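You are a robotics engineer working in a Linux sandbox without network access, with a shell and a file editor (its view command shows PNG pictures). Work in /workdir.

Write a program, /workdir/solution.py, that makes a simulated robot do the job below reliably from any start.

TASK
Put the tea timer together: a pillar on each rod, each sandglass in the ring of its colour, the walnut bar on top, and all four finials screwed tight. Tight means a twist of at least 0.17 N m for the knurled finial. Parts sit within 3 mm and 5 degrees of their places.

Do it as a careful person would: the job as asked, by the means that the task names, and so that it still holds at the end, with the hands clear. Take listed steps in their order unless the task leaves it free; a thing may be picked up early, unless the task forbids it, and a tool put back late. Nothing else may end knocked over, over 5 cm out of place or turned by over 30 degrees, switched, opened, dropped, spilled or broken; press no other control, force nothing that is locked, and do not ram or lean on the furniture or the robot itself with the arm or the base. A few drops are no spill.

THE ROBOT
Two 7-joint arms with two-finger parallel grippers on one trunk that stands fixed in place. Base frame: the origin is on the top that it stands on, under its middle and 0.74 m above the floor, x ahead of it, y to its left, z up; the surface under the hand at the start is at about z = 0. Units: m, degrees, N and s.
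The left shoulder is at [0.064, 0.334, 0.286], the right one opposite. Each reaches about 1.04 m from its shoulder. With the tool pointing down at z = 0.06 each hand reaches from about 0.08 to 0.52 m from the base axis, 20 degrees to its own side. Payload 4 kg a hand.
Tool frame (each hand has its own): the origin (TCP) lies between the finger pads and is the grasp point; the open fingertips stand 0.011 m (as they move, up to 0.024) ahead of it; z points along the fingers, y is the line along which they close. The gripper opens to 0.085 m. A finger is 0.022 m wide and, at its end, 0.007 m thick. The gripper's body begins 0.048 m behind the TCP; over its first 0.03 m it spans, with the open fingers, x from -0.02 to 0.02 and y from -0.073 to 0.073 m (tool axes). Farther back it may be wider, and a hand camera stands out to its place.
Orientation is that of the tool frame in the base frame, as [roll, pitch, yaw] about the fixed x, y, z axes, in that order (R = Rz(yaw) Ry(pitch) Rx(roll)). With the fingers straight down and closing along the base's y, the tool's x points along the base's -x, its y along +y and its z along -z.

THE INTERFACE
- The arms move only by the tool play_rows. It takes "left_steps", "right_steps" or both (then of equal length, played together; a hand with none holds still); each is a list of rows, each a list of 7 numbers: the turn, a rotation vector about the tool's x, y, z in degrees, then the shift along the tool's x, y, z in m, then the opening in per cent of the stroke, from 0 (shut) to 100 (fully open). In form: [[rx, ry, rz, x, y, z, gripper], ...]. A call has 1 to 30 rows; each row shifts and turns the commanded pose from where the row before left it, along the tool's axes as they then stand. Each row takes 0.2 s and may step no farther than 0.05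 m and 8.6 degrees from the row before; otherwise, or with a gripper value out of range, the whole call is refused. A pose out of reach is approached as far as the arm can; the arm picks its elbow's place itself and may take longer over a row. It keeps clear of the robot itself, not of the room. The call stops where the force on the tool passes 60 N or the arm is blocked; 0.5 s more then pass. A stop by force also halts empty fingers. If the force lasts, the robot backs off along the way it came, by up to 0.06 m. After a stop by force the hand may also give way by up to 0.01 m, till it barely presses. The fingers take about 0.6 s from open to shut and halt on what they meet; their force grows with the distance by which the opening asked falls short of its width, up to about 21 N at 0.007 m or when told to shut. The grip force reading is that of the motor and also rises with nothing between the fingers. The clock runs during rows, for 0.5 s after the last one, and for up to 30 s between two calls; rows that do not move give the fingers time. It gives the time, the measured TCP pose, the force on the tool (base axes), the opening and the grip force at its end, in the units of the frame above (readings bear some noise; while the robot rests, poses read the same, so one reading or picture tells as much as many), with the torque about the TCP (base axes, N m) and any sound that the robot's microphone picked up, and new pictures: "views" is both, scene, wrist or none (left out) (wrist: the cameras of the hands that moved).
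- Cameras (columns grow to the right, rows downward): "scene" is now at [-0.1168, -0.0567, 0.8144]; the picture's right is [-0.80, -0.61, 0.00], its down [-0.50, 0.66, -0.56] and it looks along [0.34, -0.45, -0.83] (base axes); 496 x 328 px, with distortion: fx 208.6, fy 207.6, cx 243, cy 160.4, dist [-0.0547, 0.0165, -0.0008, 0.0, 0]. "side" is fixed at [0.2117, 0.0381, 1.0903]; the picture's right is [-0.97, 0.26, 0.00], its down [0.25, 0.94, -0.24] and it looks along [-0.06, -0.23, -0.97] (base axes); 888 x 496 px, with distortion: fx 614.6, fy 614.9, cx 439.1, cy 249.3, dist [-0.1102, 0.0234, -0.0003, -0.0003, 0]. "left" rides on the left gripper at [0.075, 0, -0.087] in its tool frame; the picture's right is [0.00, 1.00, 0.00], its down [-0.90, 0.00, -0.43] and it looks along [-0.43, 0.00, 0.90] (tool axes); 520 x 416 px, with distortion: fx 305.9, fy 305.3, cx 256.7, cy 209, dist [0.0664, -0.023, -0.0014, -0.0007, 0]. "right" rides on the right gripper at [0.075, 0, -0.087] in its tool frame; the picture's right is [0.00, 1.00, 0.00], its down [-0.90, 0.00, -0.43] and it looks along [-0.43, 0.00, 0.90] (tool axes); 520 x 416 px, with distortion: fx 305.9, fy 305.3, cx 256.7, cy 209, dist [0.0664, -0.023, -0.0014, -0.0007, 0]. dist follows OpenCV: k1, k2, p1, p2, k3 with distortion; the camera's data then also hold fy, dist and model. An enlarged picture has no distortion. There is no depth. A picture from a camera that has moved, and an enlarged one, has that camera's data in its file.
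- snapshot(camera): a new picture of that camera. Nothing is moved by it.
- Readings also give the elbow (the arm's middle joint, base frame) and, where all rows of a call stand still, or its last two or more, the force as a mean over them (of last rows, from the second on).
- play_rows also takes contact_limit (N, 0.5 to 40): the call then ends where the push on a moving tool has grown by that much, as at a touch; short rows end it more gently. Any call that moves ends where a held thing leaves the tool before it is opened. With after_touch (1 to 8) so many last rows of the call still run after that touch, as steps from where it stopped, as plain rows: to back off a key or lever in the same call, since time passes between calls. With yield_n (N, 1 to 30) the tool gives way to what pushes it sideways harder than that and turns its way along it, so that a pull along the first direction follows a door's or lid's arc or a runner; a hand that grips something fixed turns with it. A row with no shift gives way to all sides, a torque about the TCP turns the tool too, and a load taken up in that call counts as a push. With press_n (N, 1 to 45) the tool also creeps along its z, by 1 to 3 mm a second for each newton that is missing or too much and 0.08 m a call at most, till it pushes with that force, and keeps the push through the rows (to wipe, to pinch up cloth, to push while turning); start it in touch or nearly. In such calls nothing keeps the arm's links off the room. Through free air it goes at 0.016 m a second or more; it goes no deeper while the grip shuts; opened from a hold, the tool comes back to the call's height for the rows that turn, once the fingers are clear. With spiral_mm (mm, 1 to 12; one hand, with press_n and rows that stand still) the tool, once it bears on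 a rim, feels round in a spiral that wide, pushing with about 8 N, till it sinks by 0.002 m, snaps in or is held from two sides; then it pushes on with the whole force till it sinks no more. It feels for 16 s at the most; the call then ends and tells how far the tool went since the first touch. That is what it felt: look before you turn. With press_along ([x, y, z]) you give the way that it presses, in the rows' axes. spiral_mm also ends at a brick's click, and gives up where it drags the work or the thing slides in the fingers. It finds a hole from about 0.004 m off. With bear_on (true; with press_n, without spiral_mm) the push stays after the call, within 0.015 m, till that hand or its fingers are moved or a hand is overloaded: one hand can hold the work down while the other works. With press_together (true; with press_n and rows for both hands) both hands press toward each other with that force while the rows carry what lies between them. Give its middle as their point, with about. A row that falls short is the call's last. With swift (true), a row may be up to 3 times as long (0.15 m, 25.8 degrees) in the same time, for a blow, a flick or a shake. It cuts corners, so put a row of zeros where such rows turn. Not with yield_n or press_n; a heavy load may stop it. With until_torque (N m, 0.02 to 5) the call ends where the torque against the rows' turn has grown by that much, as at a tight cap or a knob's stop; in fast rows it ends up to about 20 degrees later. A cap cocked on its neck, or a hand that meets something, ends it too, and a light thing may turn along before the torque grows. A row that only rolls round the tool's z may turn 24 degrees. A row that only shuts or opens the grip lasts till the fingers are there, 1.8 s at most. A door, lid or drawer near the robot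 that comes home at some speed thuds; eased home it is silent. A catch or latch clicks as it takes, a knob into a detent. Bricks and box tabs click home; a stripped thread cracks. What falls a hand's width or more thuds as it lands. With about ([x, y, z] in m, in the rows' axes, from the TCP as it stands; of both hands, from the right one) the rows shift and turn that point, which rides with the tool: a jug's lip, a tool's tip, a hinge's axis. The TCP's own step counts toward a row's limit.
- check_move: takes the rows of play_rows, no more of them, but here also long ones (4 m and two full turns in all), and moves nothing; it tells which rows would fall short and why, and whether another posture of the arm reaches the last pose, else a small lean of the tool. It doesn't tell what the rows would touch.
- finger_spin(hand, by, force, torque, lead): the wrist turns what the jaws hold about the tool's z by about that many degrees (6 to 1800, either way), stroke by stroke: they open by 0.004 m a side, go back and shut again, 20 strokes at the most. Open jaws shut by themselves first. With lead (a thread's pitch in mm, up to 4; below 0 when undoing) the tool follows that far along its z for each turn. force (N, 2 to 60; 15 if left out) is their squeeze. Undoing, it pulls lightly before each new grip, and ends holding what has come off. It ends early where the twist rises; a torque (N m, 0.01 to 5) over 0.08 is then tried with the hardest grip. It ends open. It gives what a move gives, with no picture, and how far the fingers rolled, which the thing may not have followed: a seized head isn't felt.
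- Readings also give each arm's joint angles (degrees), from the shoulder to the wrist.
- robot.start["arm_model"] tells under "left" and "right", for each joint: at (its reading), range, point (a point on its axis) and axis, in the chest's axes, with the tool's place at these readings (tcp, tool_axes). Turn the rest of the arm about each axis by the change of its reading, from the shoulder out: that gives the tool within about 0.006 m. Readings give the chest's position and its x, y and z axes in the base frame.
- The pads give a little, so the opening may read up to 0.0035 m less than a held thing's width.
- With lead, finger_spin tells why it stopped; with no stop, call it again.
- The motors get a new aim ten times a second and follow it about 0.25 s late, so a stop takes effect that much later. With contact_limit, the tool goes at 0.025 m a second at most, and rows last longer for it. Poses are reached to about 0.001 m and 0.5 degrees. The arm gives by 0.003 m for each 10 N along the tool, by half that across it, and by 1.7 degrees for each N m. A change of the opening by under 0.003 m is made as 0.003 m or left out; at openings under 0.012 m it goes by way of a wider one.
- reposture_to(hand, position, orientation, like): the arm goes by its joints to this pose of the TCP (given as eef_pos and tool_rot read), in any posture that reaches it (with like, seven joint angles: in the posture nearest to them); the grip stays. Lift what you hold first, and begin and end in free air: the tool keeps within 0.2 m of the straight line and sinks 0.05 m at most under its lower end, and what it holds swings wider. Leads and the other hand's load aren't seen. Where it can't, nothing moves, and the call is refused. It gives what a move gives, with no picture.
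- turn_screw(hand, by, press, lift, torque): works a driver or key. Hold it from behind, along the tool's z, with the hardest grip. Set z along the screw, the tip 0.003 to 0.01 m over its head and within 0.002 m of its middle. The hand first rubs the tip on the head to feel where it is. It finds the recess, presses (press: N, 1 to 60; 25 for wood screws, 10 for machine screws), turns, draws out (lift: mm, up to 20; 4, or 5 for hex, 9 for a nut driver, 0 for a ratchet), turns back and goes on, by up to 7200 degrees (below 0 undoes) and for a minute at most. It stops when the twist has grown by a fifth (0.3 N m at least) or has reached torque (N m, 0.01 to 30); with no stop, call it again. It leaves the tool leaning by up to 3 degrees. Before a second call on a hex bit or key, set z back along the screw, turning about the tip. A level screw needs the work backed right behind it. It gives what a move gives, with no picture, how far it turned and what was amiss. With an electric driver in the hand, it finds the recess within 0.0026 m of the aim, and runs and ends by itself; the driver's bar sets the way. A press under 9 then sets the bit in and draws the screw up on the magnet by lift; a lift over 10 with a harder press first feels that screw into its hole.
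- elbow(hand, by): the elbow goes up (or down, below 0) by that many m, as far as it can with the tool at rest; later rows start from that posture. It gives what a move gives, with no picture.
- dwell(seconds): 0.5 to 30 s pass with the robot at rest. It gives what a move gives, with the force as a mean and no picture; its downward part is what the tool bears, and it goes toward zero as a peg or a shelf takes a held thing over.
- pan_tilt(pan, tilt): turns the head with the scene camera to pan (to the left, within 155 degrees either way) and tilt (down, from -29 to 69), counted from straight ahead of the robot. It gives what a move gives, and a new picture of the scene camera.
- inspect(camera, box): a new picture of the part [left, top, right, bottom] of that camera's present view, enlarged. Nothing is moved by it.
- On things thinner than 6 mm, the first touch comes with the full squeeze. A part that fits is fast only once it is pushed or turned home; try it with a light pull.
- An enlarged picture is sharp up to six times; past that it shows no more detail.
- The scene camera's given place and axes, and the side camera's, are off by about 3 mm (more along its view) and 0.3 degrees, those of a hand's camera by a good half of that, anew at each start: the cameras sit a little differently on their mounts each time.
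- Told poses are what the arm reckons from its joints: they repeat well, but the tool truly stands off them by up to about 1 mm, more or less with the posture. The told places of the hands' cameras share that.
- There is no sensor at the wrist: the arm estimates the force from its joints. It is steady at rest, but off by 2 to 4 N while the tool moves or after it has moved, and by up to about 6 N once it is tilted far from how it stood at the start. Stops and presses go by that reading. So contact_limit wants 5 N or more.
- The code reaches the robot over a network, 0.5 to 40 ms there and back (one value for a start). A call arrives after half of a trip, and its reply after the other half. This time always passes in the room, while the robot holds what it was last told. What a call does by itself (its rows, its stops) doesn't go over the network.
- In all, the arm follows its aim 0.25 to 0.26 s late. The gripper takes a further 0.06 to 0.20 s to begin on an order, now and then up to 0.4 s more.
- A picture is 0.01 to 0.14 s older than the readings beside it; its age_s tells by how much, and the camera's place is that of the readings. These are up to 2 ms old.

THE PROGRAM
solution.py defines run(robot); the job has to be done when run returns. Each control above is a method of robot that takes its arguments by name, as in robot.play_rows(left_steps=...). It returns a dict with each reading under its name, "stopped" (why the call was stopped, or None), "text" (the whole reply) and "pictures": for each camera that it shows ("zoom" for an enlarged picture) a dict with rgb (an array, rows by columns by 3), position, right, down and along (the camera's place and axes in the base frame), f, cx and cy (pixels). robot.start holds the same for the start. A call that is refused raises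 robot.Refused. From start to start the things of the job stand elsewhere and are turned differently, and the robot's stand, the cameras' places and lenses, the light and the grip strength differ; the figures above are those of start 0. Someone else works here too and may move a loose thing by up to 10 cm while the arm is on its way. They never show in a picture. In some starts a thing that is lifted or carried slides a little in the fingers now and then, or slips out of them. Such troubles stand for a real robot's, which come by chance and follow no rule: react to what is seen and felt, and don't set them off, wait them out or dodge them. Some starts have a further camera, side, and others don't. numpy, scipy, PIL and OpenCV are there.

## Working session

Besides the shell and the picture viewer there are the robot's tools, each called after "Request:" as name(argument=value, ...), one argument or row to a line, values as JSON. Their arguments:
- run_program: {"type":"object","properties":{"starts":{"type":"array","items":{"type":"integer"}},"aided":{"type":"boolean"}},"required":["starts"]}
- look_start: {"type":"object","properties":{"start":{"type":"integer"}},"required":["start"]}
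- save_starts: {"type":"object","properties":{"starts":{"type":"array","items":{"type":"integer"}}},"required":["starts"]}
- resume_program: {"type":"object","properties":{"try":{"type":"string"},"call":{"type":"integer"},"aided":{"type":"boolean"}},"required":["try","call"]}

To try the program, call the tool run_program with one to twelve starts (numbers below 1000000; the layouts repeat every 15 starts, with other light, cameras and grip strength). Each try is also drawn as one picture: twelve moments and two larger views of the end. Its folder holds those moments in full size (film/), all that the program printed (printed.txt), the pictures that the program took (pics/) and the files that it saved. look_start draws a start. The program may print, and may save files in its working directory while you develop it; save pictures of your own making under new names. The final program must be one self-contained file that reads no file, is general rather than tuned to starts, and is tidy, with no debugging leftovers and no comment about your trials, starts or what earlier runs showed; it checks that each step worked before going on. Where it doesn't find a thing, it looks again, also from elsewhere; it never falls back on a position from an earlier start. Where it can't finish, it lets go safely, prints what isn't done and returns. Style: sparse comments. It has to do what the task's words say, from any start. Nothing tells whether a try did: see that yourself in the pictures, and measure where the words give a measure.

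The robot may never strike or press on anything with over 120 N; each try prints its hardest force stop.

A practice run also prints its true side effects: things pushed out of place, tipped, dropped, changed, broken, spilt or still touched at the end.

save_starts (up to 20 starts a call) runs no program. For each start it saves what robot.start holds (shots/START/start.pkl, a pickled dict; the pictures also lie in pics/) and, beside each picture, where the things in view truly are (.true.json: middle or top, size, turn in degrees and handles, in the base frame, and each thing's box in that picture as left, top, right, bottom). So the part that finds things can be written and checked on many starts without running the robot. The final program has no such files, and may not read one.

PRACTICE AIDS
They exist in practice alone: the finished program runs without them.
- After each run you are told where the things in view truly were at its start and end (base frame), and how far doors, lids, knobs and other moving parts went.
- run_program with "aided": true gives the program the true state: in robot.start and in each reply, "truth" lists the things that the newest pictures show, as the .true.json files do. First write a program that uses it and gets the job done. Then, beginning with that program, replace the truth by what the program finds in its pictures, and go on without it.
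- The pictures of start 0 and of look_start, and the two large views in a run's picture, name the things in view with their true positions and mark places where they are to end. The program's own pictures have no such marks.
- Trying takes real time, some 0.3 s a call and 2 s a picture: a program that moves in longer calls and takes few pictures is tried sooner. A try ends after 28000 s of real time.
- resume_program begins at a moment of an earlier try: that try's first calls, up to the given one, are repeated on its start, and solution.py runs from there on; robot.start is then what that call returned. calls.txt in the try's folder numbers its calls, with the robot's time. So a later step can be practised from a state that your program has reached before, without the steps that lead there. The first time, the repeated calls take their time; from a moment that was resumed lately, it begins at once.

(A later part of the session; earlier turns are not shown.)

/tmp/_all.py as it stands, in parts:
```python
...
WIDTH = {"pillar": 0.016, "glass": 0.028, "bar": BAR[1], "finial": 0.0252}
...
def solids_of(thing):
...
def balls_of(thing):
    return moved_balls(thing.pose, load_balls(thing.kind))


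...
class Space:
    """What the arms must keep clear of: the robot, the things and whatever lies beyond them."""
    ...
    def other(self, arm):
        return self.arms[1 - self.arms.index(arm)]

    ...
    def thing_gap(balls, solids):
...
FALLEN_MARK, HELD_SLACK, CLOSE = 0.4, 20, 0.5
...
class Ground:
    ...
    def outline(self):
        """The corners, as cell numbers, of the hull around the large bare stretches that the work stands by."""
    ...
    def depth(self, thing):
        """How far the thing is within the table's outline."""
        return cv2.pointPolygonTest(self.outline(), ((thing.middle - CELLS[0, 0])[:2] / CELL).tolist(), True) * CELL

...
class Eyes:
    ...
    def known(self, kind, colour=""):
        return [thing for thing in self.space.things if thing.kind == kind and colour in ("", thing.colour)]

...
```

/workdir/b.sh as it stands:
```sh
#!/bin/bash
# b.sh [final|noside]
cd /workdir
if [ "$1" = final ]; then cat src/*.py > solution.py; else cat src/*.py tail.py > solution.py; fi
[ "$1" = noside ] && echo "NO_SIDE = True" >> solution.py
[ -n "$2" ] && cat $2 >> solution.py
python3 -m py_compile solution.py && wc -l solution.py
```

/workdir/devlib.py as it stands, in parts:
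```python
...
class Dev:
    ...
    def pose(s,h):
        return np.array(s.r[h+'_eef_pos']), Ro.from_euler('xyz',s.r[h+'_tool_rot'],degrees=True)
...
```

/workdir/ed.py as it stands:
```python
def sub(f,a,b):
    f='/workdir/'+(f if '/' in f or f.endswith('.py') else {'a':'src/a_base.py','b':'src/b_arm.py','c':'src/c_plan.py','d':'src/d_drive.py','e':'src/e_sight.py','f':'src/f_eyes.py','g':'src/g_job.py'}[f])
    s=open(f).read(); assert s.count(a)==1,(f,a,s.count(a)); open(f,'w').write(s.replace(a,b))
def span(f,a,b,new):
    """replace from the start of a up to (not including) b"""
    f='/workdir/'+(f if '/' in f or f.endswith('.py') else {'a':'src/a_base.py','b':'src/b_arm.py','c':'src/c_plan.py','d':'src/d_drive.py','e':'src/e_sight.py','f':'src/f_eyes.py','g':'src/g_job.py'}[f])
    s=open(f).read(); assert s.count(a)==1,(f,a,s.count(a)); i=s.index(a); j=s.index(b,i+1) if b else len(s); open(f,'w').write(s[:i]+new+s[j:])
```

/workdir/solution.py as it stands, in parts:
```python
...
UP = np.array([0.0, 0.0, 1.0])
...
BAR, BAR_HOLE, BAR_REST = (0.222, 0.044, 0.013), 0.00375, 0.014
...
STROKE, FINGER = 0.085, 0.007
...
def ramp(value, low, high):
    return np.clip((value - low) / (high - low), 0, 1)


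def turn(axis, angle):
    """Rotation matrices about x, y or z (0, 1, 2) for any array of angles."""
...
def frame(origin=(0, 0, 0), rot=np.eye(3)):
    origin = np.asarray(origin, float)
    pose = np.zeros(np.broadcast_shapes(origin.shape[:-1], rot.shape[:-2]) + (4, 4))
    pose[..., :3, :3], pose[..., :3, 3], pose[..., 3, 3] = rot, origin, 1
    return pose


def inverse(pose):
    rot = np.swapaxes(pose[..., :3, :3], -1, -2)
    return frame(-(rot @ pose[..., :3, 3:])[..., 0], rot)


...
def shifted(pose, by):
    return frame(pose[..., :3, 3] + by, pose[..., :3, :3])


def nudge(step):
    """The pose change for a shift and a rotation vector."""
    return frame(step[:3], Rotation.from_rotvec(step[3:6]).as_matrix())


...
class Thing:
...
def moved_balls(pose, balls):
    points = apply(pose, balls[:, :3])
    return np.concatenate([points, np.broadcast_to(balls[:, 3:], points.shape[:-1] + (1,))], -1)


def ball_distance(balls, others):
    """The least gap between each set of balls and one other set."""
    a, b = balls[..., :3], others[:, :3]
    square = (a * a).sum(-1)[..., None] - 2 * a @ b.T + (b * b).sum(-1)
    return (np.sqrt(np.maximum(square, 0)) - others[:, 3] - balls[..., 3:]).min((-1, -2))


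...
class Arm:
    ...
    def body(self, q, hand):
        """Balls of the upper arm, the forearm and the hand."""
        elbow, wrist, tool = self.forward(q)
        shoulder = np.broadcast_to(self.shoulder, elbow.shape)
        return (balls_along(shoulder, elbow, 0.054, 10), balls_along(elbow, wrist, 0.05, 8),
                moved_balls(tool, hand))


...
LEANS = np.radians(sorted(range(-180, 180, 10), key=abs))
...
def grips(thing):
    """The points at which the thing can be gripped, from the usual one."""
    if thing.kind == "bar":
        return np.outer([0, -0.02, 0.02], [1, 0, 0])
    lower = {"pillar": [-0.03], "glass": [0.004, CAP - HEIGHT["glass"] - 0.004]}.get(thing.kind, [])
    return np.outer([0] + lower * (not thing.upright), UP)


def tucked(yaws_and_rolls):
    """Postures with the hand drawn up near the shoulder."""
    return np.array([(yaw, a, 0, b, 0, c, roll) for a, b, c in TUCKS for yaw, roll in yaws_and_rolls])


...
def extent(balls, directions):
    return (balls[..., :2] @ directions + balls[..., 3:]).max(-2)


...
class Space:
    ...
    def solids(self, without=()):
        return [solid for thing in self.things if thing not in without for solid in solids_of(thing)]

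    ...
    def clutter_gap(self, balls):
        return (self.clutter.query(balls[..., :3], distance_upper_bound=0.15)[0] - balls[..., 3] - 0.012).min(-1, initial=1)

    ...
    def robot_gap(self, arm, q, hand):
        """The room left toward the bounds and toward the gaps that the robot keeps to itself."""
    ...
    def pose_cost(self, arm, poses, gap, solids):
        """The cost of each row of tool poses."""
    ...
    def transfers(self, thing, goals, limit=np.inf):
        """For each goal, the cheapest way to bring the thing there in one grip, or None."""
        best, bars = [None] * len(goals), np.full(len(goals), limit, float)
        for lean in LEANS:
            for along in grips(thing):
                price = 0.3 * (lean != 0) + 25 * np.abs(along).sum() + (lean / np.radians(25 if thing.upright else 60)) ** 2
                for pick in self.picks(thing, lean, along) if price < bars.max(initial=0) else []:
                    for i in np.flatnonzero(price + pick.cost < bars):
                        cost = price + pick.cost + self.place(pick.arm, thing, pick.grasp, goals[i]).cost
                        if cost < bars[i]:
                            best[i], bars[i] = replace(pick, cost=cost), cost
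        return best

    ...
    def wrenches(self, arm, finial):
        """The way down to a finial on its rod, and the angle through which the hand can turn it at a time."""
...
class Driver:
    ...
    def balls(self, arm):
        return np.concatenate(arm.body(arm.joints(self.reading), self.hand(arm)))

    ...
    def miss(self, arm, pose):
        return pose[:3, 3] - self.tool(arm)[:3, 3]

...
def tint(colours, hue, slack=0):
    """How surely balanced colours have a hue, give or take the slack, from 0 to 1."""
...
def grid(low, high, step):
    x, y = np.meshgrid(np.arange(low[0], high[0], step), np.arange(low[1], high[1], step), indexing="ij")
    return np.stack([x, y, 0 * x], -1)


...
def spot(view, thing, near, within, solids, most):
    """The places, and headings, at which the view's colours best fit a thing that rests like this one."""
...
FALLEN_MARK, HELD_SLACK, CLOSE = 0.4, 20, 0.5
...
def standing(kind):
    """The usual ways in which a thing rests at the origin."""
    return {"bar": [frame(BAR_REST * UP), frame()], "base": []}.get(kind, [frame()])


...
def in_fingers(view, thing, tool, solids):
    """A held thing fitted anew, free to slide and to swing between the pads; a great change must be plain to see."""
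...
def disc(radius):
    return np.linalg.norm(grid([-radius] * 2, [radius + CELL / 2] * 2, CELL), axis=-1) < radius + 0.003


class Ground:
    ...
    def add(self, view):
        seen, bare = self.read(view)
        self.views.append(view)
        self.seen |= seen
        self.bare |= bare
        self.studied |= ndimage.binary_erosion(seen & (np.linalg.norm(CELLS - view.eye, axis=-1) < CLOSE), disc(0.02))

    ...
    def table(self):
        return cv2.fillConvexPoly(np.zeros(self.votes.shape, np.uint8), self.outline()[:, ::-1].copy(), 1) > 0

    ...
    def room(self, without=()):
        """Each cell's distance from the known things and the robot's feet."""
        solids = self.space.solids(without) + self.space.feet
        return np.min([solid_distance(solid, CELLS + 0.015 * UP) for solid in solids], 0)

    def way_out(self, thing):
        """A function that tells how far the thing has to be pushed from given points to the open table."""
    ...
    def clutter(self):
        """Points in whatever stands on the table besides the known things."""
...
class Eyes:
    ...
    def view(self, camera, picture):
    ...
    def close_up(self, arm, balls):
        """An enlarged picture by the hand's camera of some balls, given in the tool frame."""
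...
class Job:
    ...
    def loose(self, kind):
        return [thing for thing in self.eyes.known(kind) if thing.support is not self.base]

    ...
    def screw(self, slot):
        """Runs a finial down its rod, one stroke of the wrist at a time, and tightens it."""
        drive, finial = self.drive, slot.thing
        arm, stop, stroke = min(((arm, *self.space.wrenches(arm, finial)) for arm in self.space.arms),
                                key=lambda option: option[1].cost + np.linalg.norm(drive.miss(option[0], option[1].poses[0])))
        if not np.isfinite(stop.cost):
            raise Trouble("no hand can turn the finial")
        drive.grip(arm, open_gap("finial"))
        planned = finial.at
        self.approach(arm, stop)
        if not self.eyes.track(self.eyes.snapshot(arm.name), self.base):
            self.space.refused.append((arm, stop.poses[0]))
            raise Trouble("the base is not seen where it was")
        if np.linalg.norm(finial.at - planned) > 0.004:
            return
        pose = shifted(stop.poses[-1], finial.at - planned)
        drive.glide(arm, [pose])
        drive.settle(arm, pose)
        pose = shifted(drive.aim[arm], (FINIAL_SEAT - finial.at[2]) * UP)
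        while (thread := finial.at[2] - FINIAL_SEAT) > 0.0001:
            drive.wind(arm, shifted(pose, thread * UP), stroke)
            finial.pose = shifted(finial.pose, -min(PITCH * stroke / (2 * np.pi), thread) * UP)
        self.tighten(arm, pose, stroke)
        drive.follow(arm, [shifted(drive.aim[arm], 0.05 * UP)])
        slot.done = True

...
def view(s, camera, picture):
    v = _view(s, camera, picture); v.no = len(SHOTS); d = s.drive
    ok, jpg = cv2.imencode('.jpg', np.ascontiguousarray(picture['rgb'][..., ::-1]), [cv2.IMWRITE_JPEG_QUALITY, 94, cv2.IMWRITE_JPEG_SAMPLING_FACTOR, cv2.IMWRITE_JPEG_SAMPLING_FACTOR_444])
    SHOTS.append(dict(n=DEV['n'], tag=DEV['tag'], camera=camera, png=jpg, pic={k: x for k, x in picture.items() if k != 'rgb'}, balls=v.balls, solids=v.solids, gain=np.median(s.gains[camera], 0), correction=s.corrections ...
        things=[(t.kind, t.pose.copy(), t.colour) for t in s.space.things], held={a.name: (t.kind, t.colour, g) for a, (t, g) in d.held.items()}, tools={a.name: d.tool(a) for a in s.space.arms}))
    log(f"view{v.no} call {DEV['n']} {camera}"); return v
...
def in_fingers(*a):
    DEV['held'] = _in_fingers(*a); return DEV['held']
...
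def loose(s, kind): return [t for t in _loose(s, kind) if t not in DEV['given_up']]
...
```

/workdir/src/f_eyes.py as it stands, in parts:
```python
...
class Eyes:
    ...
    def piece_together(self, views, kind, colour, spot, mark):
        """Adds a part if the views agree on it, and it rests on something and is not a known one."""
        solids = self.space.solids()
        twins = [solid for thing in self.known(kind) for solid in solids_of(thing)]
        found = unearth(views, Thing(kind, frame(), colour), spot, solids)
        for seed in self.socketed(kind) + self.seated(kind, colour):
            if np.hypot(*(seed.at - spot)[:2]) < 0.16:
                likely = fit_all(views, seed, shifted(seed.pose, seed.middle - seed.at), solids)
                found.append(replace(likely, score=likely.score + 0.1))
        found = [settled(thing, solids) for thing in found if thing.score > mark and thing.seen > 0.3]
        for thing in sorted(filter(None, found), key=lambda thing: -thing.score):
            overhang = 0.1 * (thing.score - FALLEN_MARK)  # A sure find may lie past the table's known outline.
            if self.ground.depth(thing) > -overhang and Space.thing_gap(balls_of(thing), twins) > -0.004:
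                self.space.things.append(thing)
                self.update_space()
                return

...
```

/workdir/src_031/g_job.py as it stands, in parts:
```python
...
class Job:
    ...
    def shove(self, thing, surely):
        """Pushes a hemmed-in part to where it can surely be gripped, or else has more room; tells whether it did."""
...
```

View /workdir/pics/a.png

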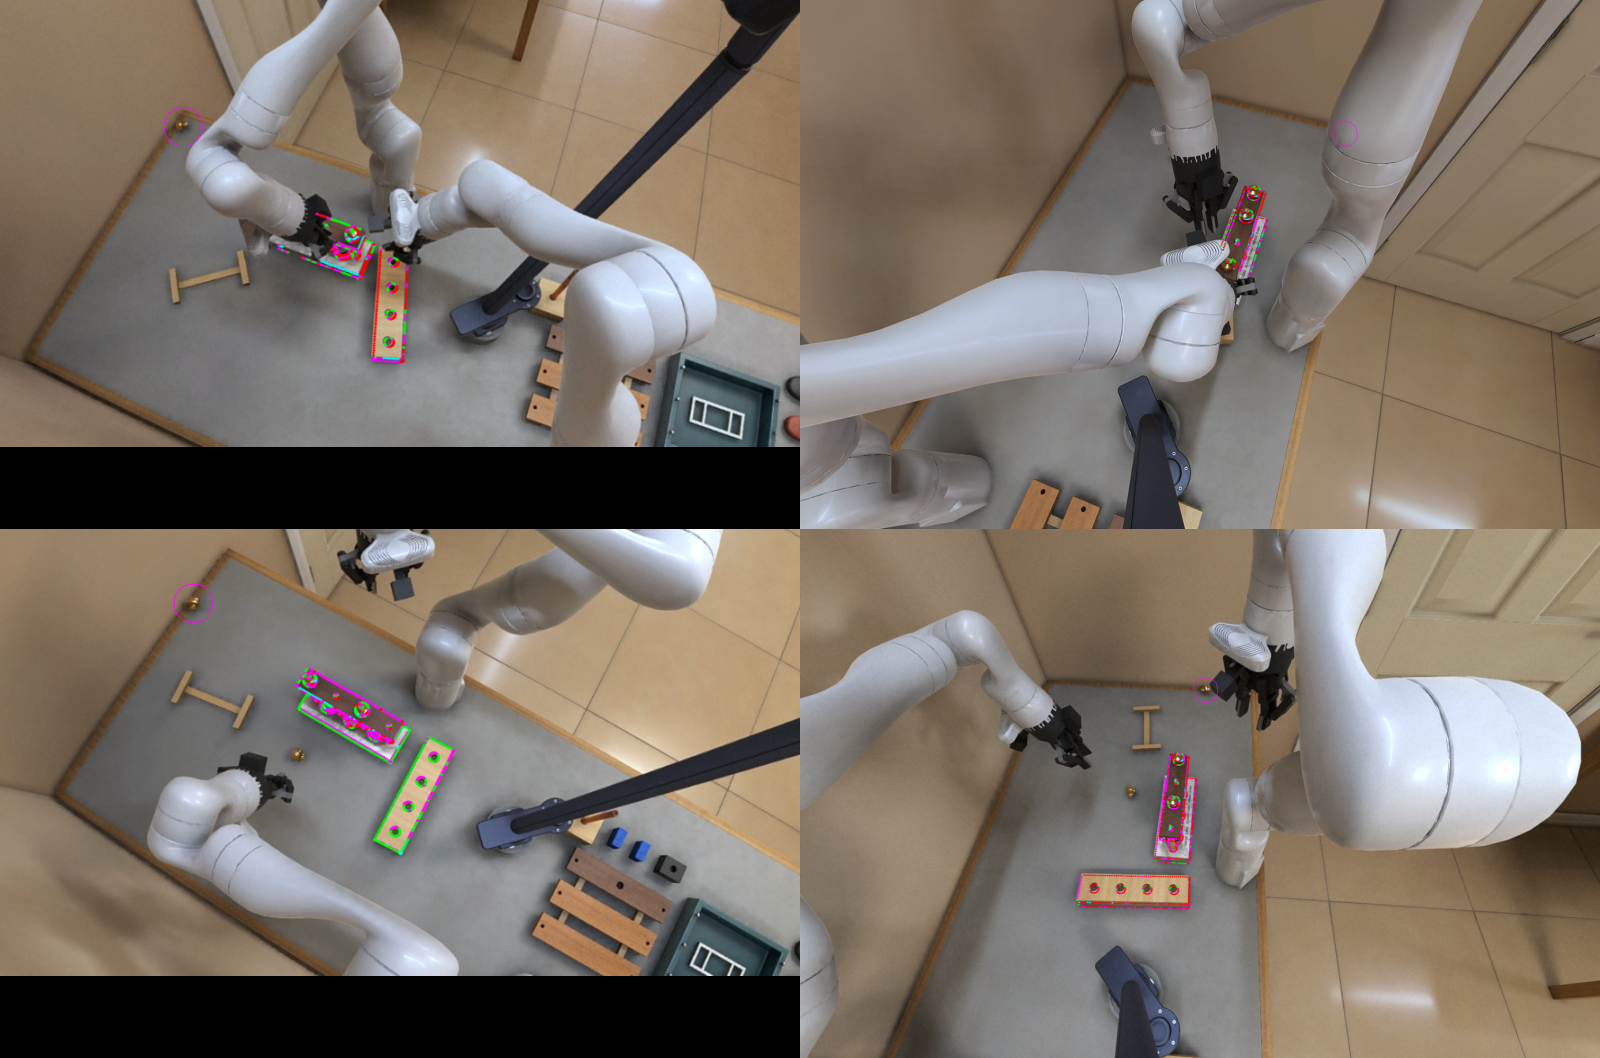

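```bash
cd /workdir && python3 - <<'E'
from ed import *
sub('f','''        twins = [solid for thing in self.known(kind) for solid in solids_of(thing)]
''','')
sub('f','''            overhang = 0.1 * (thing.score - FALLEN_MARK)  # A sure find may lie past the table's known outline.
            if self.ground.depth(thing) > -overhang and Space.thing_gap(balls_of(thing), twins) > -0.004:
''','''            # A sure find may lie past the table's known outline, or where another kind of part was.
            surplus = thing.score - FALLEN_MARK
            kinds = [kind] if surplus > 0.1 else WIDTH
            rivals = [solid for other in self.space.things if other.kind in kinds for solid in solids_of(other)]
            if self.ground.depth(thing) > -0.1 * surplus and Space.thing_gap(balls_of(thing), rivals) > -0.004:
''')
E
awk 'length>120 {print FILENAME":"FNR": "$0}' src/*.py; sed -n 1,149p src/e_sight.py
```

```text
src/c_plan.py:97:         """Keeps the arms among the balls known to be free of walls, and within those table edges where one may stand."""
src/c_plan.py:102:         self.bounds = np.r_[extent(self.known, around) + 0.02, np.maximum(walls[2], extent(self.robot, walls[:2]) + 0.005)]
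src/c_plan.py:121:         return (self.clutter.query(balls[..., :3], distance_upper_bound=0.15)[0] - balls[..., 3] - 0.012).min(-1, initial=1)
src/c_plan.py:156:         extra += 3 * ramp(ball_distance(np.concatenate(arm.body(q, hand), -2), self.other(arm).raised).min(-1), 0.05, -0.03)
src/c_plan.py:162:         """The way down to each of the tool poses at a thing: upright over the last stretch, else along the tool's axis."""
src/c_plan.py:192:         return np.concatenate([end @ frame(rot=turn(2, np.add([0, -cant, cant], half))) for end in ends for half in (0, np.pi)])
src/c_plan.py:225:         stops = self.stops(arm, replace(thing, pose=goal), shifted(tools, np.outer(lifts, UP)), self.solids([thing]), 1.0)
src/c_plan.py:233:                 price = 0.3 * (lean != 0) + 25 * np.abs(along).sum() + (lean / np.radians(25 if thing.upright else 60)) ** 2
src/c_plan.py:243:         """Pairs of poses of the shut hand over the floor: clear of a face of that height at x = 0, and with its tips on it."""
src/c_plan.py:309:         return np.stack([self.robot_gap(arm, q, hand), self.thing_gap(body[2], solids) - 0.005, self.clutter_gap(body[2]),
src/c_plan.py:334:             vias = start + self.random.uniform(size=(700, 1)) * (end - start) + self.random.normal(size=(700, 7)) * spread
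src/c_plan.py:351:         q = tucked([(yaw, roll) for yaw in np.radians(np.arange(-130, 131, 10)) for roll in (np.clip(now[6], -2.3, 2.3), 0)])
src/d_drive.py:184:         """Goes through the postures in legs short enough for the tool to keep near a straight line and a load to tip little."""
src/e_sight.py:226:                 fits[k] = 0.25 + 0.75 * tint(inner[k], hue, self.view.slack) * (1 - 0.6 * tint(outer[k], hue) * ~self.crease[k, None])
src/e_sight.py:374:         return plate, np.concatenate([plate[1::3] + [0, y, 0] for y in (-0.03, 0.03)] + [np.outer([-0.12, 0.12], [1, 0, 0])])
src/f_eyes.py:26:     """The thing with the small errors taken out that its resting on something rules out; None if it rests on nothing."""
src/f_eyes.py:135:         reached = ndimage.binary_erosion(self.table(), disc(0.06)) & (room > 0.04) & (self.room(self.space.things) > 0.09)
src/f_eyes.py:156:         poses = [shifted(rest.pose, BAR_REST * UP) for rest in self.space.things if (rest.kind, thing.kind) == ("rest", "bar")]
src/f_eyes.py:270:         """Whether one view is enough to be sure of a find; one far from the base, or that may have fallen, takes several."""
src/f_eyes.py:273:         is_at_hand = thing.kind == "base" or any(np.linalg.norm(thing.at - base.at) < CLOSE for base in self.known("base"))
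src/f_eyes.py:291:         yield [seed for pose in standing(kind) for seed in spot(view, Thing(kind, pose, colour), near, within, solids, 6)]
src/f_eyes.py:348:         around = [(*thing.middle, 0.13 if thing.upright else min(self.ground.depth(thing), 0.2)) for thing in self.space.things]
src/f_eyes.py:417:         points = np.concatenate([grid((-0.06, -0.06), (0.07, 0.07), 0.03).reshape(-1, 3) + z * UP for z in (0.21, 0.25)])
src/f_eyes.py:419:         costs = self.space.pose_cost(arm, poses, STROKE, self.space.solids()) + 12 * np.linalg.norm(points - 0.2 * UP, axis=1)
src/f_eyes.py:430:             return replace(base, pose=view.pose @ inverse(nudge(step[6:])) @ inverse(view.pose) @ base.pose @ nudge(step))
src/f_eyes.py:441:         found = in_fingers(self.close_up(arm, moved_balls(inverse(tool), balls)), thing, tool, self.space.solids([thing]))
src/g_job.py:129:         costs = np.array([[getattr(plans.get((thing, slot), Transfer), "cost", 50) for slot in slots] for thing in loose])
src/g_job.py:153:         gaps = {glass: ball_distance(balls_of(glass), balls_of(thing)) for glass in self.loose("glass") if glass is not thing}
src/g_job.py:175:                 cost = shove.stop.cost + 80 * repeats + (regrip.cost if regrip else 40 + 700 * way_out(balls_of(thing)[:, :3]))
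src/g_job.py:269:         """Carries the held thing over its slot or spot; returns the way down and a function for the tool's last pose."""
src/g_job.py:365:                                 key=lambda option: option[1].cost + np.linalg.norm(drive.miss(option[0], option[1].poses[0])))
src/g_job.py:388:         """Twists until the torque is felt, then on with the fingertips holding the bar down, which eases the finial tighter."""


# ---------------------------------------------------------------- pictures

# The least and greatest hue in degrees, and the saturations at which a colour begins and is full.
HUES = {"red": (-35, 18, 0.12, 0.3), "walnut": (16, 50, 0.12, 0.28), "wood": (46, 88, 0.09, 0.2),
        "brass": (48, 86, 0.36, 0.56), "yellow": (72, 108, 0.16, 0.4), "green": (114, 180, 0.1, 0.28)}
GREY = 128.0


def tint(colours, hue, slack=0):
    """How surely balanced colours have a hue, give or take the slack, from 0 to 1."""
    red, green, blue = np.moveaxis(np.log(np.maximum(colours, 0) + 4), -1, 0)
    saturation = np.hypot(red - green, green - blue)
    if hue in HUES:
        low, high, pale, full = np.add(HUES[hue], (-slack, slack, 0, 0))
        angle = np.degrees(np.arctan2(green - blue, red - green))
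        return ramp(angle, low - 5, low + 5) * ramp(angle, high + 5, high - 5) * ramp(saturation, pale, full)
    return ramp(np.abs(green - np.log(GREY) + 0.33), 0.72, 0.62) * ramp(saturation, 0.2, 0.13)


def balance(rgb):
    """The gains that make the picture's commonest pale colour, the table's, a plain grey."""
    colours = cv2.blur(np.float32(rgb), (5, 5))[::4, ::4].reshape(-1, 3)
    colours = colours[(colours.min(1) > 45) & (colours.max(1) < 235)]
    chroma = -np.diff(np.log(colours), axis=1)
    bins = np.arange(-0.3, 0.5, 0.01)
    counts = np.histogram2d(*chroma.T, [bins, bins], weights=np.exp(-(chroma ** 2).sum(1) / 0.05))[0]
    peak = np.unravel_index(ndimage.gaussian_filter(counts, 1.5).argmax(), counts.shape)
    return GREY / np.median(colours[np.abs(chroma - bins[list(peak)]).max(1) < 0.04], axis=0)


def camera_pose(picture):
    return frame(picture["position"], np.stack([picture[key] for key in ("right", "down", "along")], 1))


def sample(image, pixels):
    pixels = np.float32(pixels)
    flat = pixels.reshape(-1, 2)
    flat = np.resize(flat, (len(flat) // 1000 + 1, 1000, 2))
    values = cv2.remap(image, flat, None, cv2.INTER_LINEAR, borderMode=cv2.BORDER_REPLICATE)
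    return values.reshape((-1,) + image.shape[2:])[:pixels[..., 0].size].reshape(pixels.shape[:-1] + image.shape[2:])


def crossed(solid, eye, points, margin):
    """Whether the lines of sight to the points pass through a solid."""
    into, half = solid
    start, half = apply(into, eye), half + margin
    way = apply(into, points) - start
    flat = slice(-1 if len(half) == 2 else -3, None)
    with np.errstate(all="ignore"):
        a, b = [(side * half[flat] - start[flat]) / way[:, flat] for side in (-1, 1)]
        near, far = np.minimum(a, b).max(1), np.maximum(a, b).min(1)
        if len(half) == 2:
            square, toward = (way[:, :2] ** 2).sum(1), -way[:, :2] @ start[:2]
            root = np.sqrt(toward ** 2 - square * (start[:2] @ start[:2] - half[0] ** 2))
            near, far = np.maximum(near, (toward - root) / square), np.minimum(far, (toward + root) / square)
    return (near < far) & (far > 0) & (near < 1 - 0.003 / np.linalg.norm(way, axis=1))


def hand_solids(tool, gap):
    """What the gripper hides from its own camera."""
    tip = fingertips(gap)
    parts = [((0.023, 0.008, 0.04), 0.004, tip - 0.04), ((0.026, 0.012, 0.04), 0.012, tip - 0.058),
             ((0.036, 0.030, 0.04), 0.014, tip - 0.082)]
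    solids = [box(tool @ frame((0, side * (gap / 2 + out), 0)), size, foot)
              for size, out, foot in parts for side in (-1, 1)]
    return solids + [box(tool, (0.04, 0.146, 0.03), -0.078)]


class View:
    """A picture with its camera, and the parts of the robot that stand in its way."""

    def __init__(self, picture, balls, solids, gain=1.0, correction=np.eye(4)):
        self.rgb = np.float32(picture["rgb"] * gain)
        self.told = camera_pose(picture)
        self.pose = self.told @ correction
        self.focal = np.array([picture["f"], picture.get("fy", picture["f"])])
        self.centre = np.array([picture["cx"], picture["cy"]])
        self.size = np.array(self.rgb.shape[1::-1])
        self.lens = picture.get("dist", np.zeros(5))
        self.balls, self.solids, self.tints, self.slack = balls, solids, {}, 0

    @property
    def eye(self):
        return self.pose[:3, 3]

    def project(self, points):
        local = (points - self.eye) @ self.pose[:3, :3]
        x, y = np.moveaxis(local[..., :2] / np.maximum(local[..., 2:], 1e-3), -1, 0)
        k1, k2, p1, p2, k3 = self.lens
        square = np.minimum(x * x + y * y, 3.0)
        scale = 1 + square * (k1 + square * (k2 + square * k3)) + 2 * (p1 * y + p2 * x)
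        return np.stack([x * scale + p2 * square, y * scale + p1 * square], -1) * self.focal + self.centre

    def frames(self, points, border=3):
        pixels = self.project(points)
        ahead = (points - self.eye) @ self.pose[:3, 2] > 0.02
        return ahead & (pixels > border).all(-1) & (pixels < self.size - 1 - border).all(-1)

    def sees(self, points, solids=(), own=()):
        seen = self.frames(points)
        points = points[seen]
        reach = np.linalg.norm(points - self.eye, axis=1, keepdims=True)
        balls = self.balls[:, :3] - self.eye
        along = np.float32((points - self.eye) / reach) @ np.float32(balls.T)
        passing = (along ** 2 > (balls ** 2).sum(1) - self.balls[:, 3] ** 2) & (along > 0) & (along < reach)
        hidden = passing.any(1)
        for group, margin in ((self.solids, 0.0005), (solids, 0.001), (own, -0.0005)):
            for solid in group:
                hidden |= crossed(solid, self.eye, points, margin)
        seen[seen] = ~hidden
        return seen

    def tinted(self, hue):
        if hue not in self.tints:
            self.tints[hue] = np.float32(tint(cv2.GaussianBlur(self.rgb, (0, 0), 0.7), hue))
        return self.tints[hue]


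# ---------------------------------------------------------------- fitting edges

def edge_rows(hue, points, tangent, face, other, outward=None):
    """Points on an edge with its direction, the two faces that meet there, and the way out of its colour."""
    columns = np.broadcast_arrays(points, tangent, face, other, face + other if outward is None else outward)
    return hue, np.stack(columns, -2).reshape(-1, 5, 3)


def circle_edges(hue, at, radius, face=UP, side=1):
    out, along = spokes(int(12 + 1500 * radius))
    return [edge_rows(hue, at + radius * out, along, face, face, side * out)]


def lathe_edges(hue, profile, x=0.0):
    """The rims and flanks of a turned shape, given by its radii and heights from the foot up."""
    profile = np.array([(0, profile[0][1]), *profile, (0, profile[-1][1])])
    faces, rows = unit(np.diff(profile, axis=0)[:, ::-1] * [1, -1]), []
    for (radius, z), *pair in zip(profile[1:-1], faces, faces[1:]):
        out, along = spokes(int(12 + 2000 * radius))
        rows.append(edge_rows(hue, (x, 0, z) + radius * out, along, *(a * out + b * UP for a, b in pair)))
    out = spokes(60)[0][:, None]
    for low, high, (a, b) in zip(profile, profile[1:], faces):
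        if high[1] - low[1] > 0.003:
            radii, heights = np.linspace(low, high, 4 + int((high[1] - low[1]) / 0.005))[1:-1].T[..., None]
            facets = [a * out @ turn(2, side * np.pi / 60) + b * UP for side in (-1, 1)]
            rows.append(edge_rows(hue, (x, 0, 0) + radii * out + heights * UP, a * UP - b * out, *facets))
    return rows
```

```bash
cd /workdir && python3 - <<'E'
from ed import *
sub('c','"""Keeps the arms among the balls known to be free of walls, and within those table edges where one may stand."""','"""Keeps the arms among the balls known to be free of walls, and within table edges where one may stand."""')
sub('c','''        self.bounds = np.r_[extent(self.known, around) + 0.02, np.maximum(walls[2], extent(self.robot, walls[:2]) + 0.005)]''',
'''        self.bounds = np.r_[extent(self.known, around) + 0.02,
                            np.maximum(walls[2], extent(self.robot, walls[:2]) + 0.005)]''')
sub('c','''        return (self.clutter.query(balls[..., :3], distance_upper_bound=0.15)[0] - balls[..., 3] - 0.012).min(-1, initial=1)''',
'''        distances = self.clutter.query(balls[..., :3], distance_upper_bound=0.15)[0]
        return (distances - balls[..., 3] - 0.012).min(-1, initial=1)''')
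sub('c','''        extra += 3 * ramp(ball_distance(np.concatenate(arm.body(q, hand), -2), self.other(arm).raised).min(-1), 0.05, -0.03)''',
'''        room = ball_distance(np.concatenate(arm.body(q, hand), -2), self.other(arm).raised).min(-1)
        extra += 3 * ramp(room, 0.05, -0.03)''')
sub('c','"""The way down to each of the tool poses at a thing: upright over the last stretch, else along the tool\'s axis."""','"""The way down to each tool pose at a thing: upright over the last stretch, else along the tool\'s axis."""')
sub('c','''        return np.concatenate([end @ frame(rot=turn(2, np.add([0, -cant, cant], half))) for end in ends for half in (0, np.pi)])''',
'''        rolls = frame(rot=turn(2, np.add.outer([0, np.pi], [0, -cant, cant]).ravel()))
        return np.concatenate([end @ rolls for end in ends])''')
sub('c','''        stops = self.stops(arm, replace(thing, pose=goal), shifted(tools, np.outer(lifts, UP)), self.solids([thing]), 1.0)''',
'''        tools = shifted(tools, np.outer(lifts, UP))
        stops = self.stops(arm, replace(thing, pose=goal), tools, self.solids([thing]), 1.0)''')
sub('c','''        for lean in LEANS:
            for along in grips(thing):
                price = 0.3 * (lean != 0) + 25 * np.abs(along).sum() + (lean / np.radians(25 if thing.upright else 60)) ** 2''',
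'''        fair_lean = np.radians(25 if thing.upright else 60)
        for lean in LEANS:
            for along in grips(thing):
                price = 0.3 * (lean != 0) + 25 * np.abs(along).sum() + (lean / fair_lean) ** 2''')
sub('c','"""Pairs of poses of the shut hand over the floor: clear of a face of that height at x = 0, and with its tips on it."""','"""Pairs of low poses of the shut hand: clear of a face of that height at x = 0, and with its tips on it."""')
sub('c','''        return np.stack([self.robot_gap(arm, q, hand), self.thing_gap(body[2], solids) - 0.005, self.clutter_gap(body[2]),
''','''        return np.stack([self.robot_gap(arm, q, hand),
                         self.thing_gap(body[2], solids) - 0.005,
                         self.clutter_gap(body[2]),
''')
sub('c','''            vias = start + self.random.uniform(size=(700, 1)) * (end - start) + self.random.normal(size=(700, 7)) * spread''',
'''            vias = start + self.random.uniform(size=(700, 1)) * (end - start)
            vias += self.random.normal(size=(700, 7)) * spread''')
sub('c','''        q = tucked([(yaw, roll) for yaw in np.radians(np.arange(-130, 131, 10)) for roll in (np.clip(now[6], -2.3, 2.3), 0)])''',
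'''        yaws, rolls = np.radians(np.arange(-130, 131, 10)), (np.clip(now[6], -2.3, 2.3), 0)
        q = tucked([(yaw, roll) for yaw in yaws for roll in rolls])''')
sub('d','"""Goes through the postures in legs short enough for the tool to keep near a straight line and a load to tip little."""','"""Goes through the postures in legs so short that the tool keeps near its line and a load tips little."""')
sub('e','''                fits[k] = 0.25 + 0.75 * tint(inner[k], hue, self.view.slack) * (1 - 0.6 * tint(outer[k], hue) * ~self.crease[k, None])''',
'''                spilled = tint(outer[k], hue) * ~self.crease[k, None]
                fits[k] = 0.25 + 0.75 * tint(inner[k], hue, self.view.slack) * (1 - 0.6 * spilled)''')
sub('e','''        return plate, np.concatenate([plate[1::3] + [0, y, 0] for y in (-0.03, 0.03)] + [np.outer([-0.12, 0.12], [1, 0, 0])])''',
'''        flanks = [plate[1::3] + [0, y, 0] for y in (-0.03, 0.03)]
        return plate, np.concatenate(flanks + [np.outer([-0.12, 0.12], [1, 0, 0])])''')
sub('f','"""The thing with the small errors taken out that its resting on something rules out; None if it rests on nothing."""','"""The thing without the small errors that its resting on something rules out; None if it rests on nothing."""')
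sub('f','''        reached = ndimage.binary_erosion(self.table(), disc(0.06)) & (room > 0.04) & (self.room(self.space.things) > 0.09)''',
'''        roomy = (room > 0.04) & (self.room(self.space.things) > 0.09)
        reached = ndimage.binary_erosion(self.table(), disc(0.06)) & roomy''')
sub('f','''        poses = [shifted(rest.pose, BAR_REST * UP) for rest in self.space.things if (rest.kind, thing.kind) == ("rest", "bar")]''',
'''        poses = [shifted(rest.pose, BAR_REST * UP) for rest in self.space.things
                 if (rest.kind, thing.kind) == ("rest", "bar")]''')
sub('f','"""Whether one view is enough to be sure of a find; one far from the base, or that may have fallen, takes several."""','"""Whether one view settles a find; one far from the base, or that may have fallen, takes several."""')
sub('f','''        is_at_hand = thing.kind == "base" or any(np.linalg.norm(thing.at - base.at) < CLOSE for base in self.known("base"))
        return is_at_hand and thing.upright''','''        is_at_hand = any(np.linalg.norm(thing.at - base.at) < CLOSE for base in self.known("base"))
        return (is_at_hand or thing.kind == "base") and thing.upright''')
sub('f','''        yield [seed for pose in standing(kind) for seed in spot(view, Thing(kind, pose, colour), near, within, solids, 6)]''',
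'''        yield [seed for pose in standing(kind)
               for seed in spot(view, Thing(kind, pose, colour), near, within, solids, 6)]''')
sub('f','''        around = [(*thing.middle, 0.13 if thing.upright else min(self.ground.depth(thing), 0.2)) for thing in self.space.things]''',
'''        around = [(*thing.middle, 0.13 if thing.upright else min(self.ground.depth(thing), 0.2))
                  for thing in self.space.things]''')
sub('f','''        points = np.concatenate([grid((-0.06, -0.06), (0.07, 0.07), 0.03).reshape(-1, 3) + z * UP for z in (0.21, 0.25)])''',
'''        square = grid((-0.06, -0.06), (0.07, 0.07), 0.03).reshape(-1, 3)
        points = np.concatenate([square + z * UP for z in (0.21, 0.25)])''')
sub('f','''        costs = self.space.pose_cost(arm, poses, STROKE, self.space.solids()) + 12 * np.linalg.norm(points - 0.2 * UP, axis=1)''',
'''        costs = self.space.pose_cost(arm, poses, STROKE, self.space.solids())
        costs += 12 * np.linalg.norm(points - 0.2 * UP, axis=1)''')
sub('f','''            return replace(base, pose=view.pose @ inverse(nudge(step[6:])) @ inverse(view.pose) @ base.pose @ nudge(step))''',
'''            return replace(base, pose=view.pose @ inverse(view.pose @ nudge(step[6:])) @ base.pose @ nudge(step))''')
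sub('f','''        found = in_fingers(self.close_up(arm, moved_balls(inverse(tool), balls)), thing, tool, self.space.solids([thing]))''',
'''        view = self.close_up(arm, moved_balls(inverse(tool), balls))
        found = in_fingers(view, thing, tool, self.space.solids([thing]))''')
sub('g','''        costs = np.array([[getattr(plans.get((thing, slot), Transfer), "cost", 50) for slot in slots] for thing in loose])''',
'''        costs = np.array([[getattr(plans.get((thing, slot)), "cost", 50) for slot in slots] for thing in loose])''')
sub('g','''        gaps = {glass: ball_distance(balls_of(glass), balls_of(thing)) for glass in self.loose("glass") if glass is not thing}
        for glass in sorted(gaps, key=gaps.get):
            if glass.upright and gaps''','''        gaps = {glass: ball_distance(balls_of(glass), balls_of(thing)) for glass in self.loose("glass")}
        for glass in sorted(gaps, key=gaps.get):
            if glass is not thing and glass.upright and gaps''')
sub('g','''                cost = shove.stop.cost + 80 * repeats + (regrip.cost if regrip else 40 + 700 * way_out(balls_of(thing)[:, :3]))''',
'''                onward = regrip.cost if regrip else 40 + 700 * way_out(balls_of(thing)[:, :3])
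                cost = shove.stop.cost + 80 * repeats + onward''')
sub('g','"""Carries the held thing over its slot or spot; returns the way down and a function for the tool\'s last pose."""','"""Carries the held thing over its slot or spot; returns the way down and a function for its last pose."""')
sub('g','''        arm, stop, stroke = min(((arm, *self.space.wrenches(arm, finial)) for arm in self.space.arms),
                                key=lambda option: option[1].cost + np.linalg.norm(drive.miss(option[0], option[1].poses[0])))
''','''        options = [(arm, *self.space.wrenches(arm, finial)) for arm in self.space.arms]
        costs = [stop.cost + np.linalg.norm(drive.miss(arm, stop.poses[0])) for arm, stop, _ in options]
        arm, stop, stroke = options[np.argmin(costs)]
''')
sub('g','"""Twists until the torque is felt, then on with the fingertips holding the bar down, which eases the finial tighter."""','"""Twists until the torque is felt, then on with the fingertips holding the bar down to ease it tighter."""')
E
awk 'length>120 {print FILENAME":"FNR": "$0}' src/*.py; ./b.sh final; python3 -m pyflakes solution.py 2>&1 | head; cat fake.py | head -40; python3 fake.py 0 | tail -3
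```

```text
2212 solution.py
python3.13: No module named pyflakes
# crude offline smoke test: a robot that only serves the start's pictures and follows rows exactly
import sys,pickle,os
os.makedirs('/tmp/fk',exist_ok=True); os.chdir('/tmp/fk')
exec(compile(open('/workdir/solution.py').read(),'/workdir/solution.py','exec'))
st=pickle.load(open(f'/workdir/shots/{sys.argv[1]}/start.pkl','rb'))
class R:
    start=st
    class Refused(Exception): pass
    def snapshot(s,camera): return dict(text='',pictures={camera:st['pictures'][camera]})
    def inspect(s,camera,box):
        p=st['pictures'][camera]; K=np.array([[p['f'],0,p['cx']],[0,p['fy'],p['cy']],[0,0,1]]); z=496/(box[2]-box[0])
        N=np.array([[p['f']*z,0,(p['cx']-box[0])*z],[0,p['f']*z,(p['cy']-box[1])*z],[0,0,1]])
        m=cv2.initUndistortRectifyMap(K,np.array(p['dist']),None,N,(496,328),cv2.CV_32FC1)
        q={k:v for k,v in p.items() if k not in('fy','dist')}; q.update(rgb=cv2.remap(p['rgb'],*m,cv2.INTER_CUBIC),f=N[0,0],cx=N[0,2],cy=N[1,2]); return dict(text='',pictures={'zoom':q})
    def __getattr__(s,n):
        def f(**a): raise SystemExit(n)
        return f
run(R())reposture_to
```

```bash
cd /workdir && cat x4.py && ./b.sh dev x4.py
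```

```text
# ---- DEV: no screwing
def screw(s, slot): slot.done = True
Job.screw = screw
2355 solution.py
```

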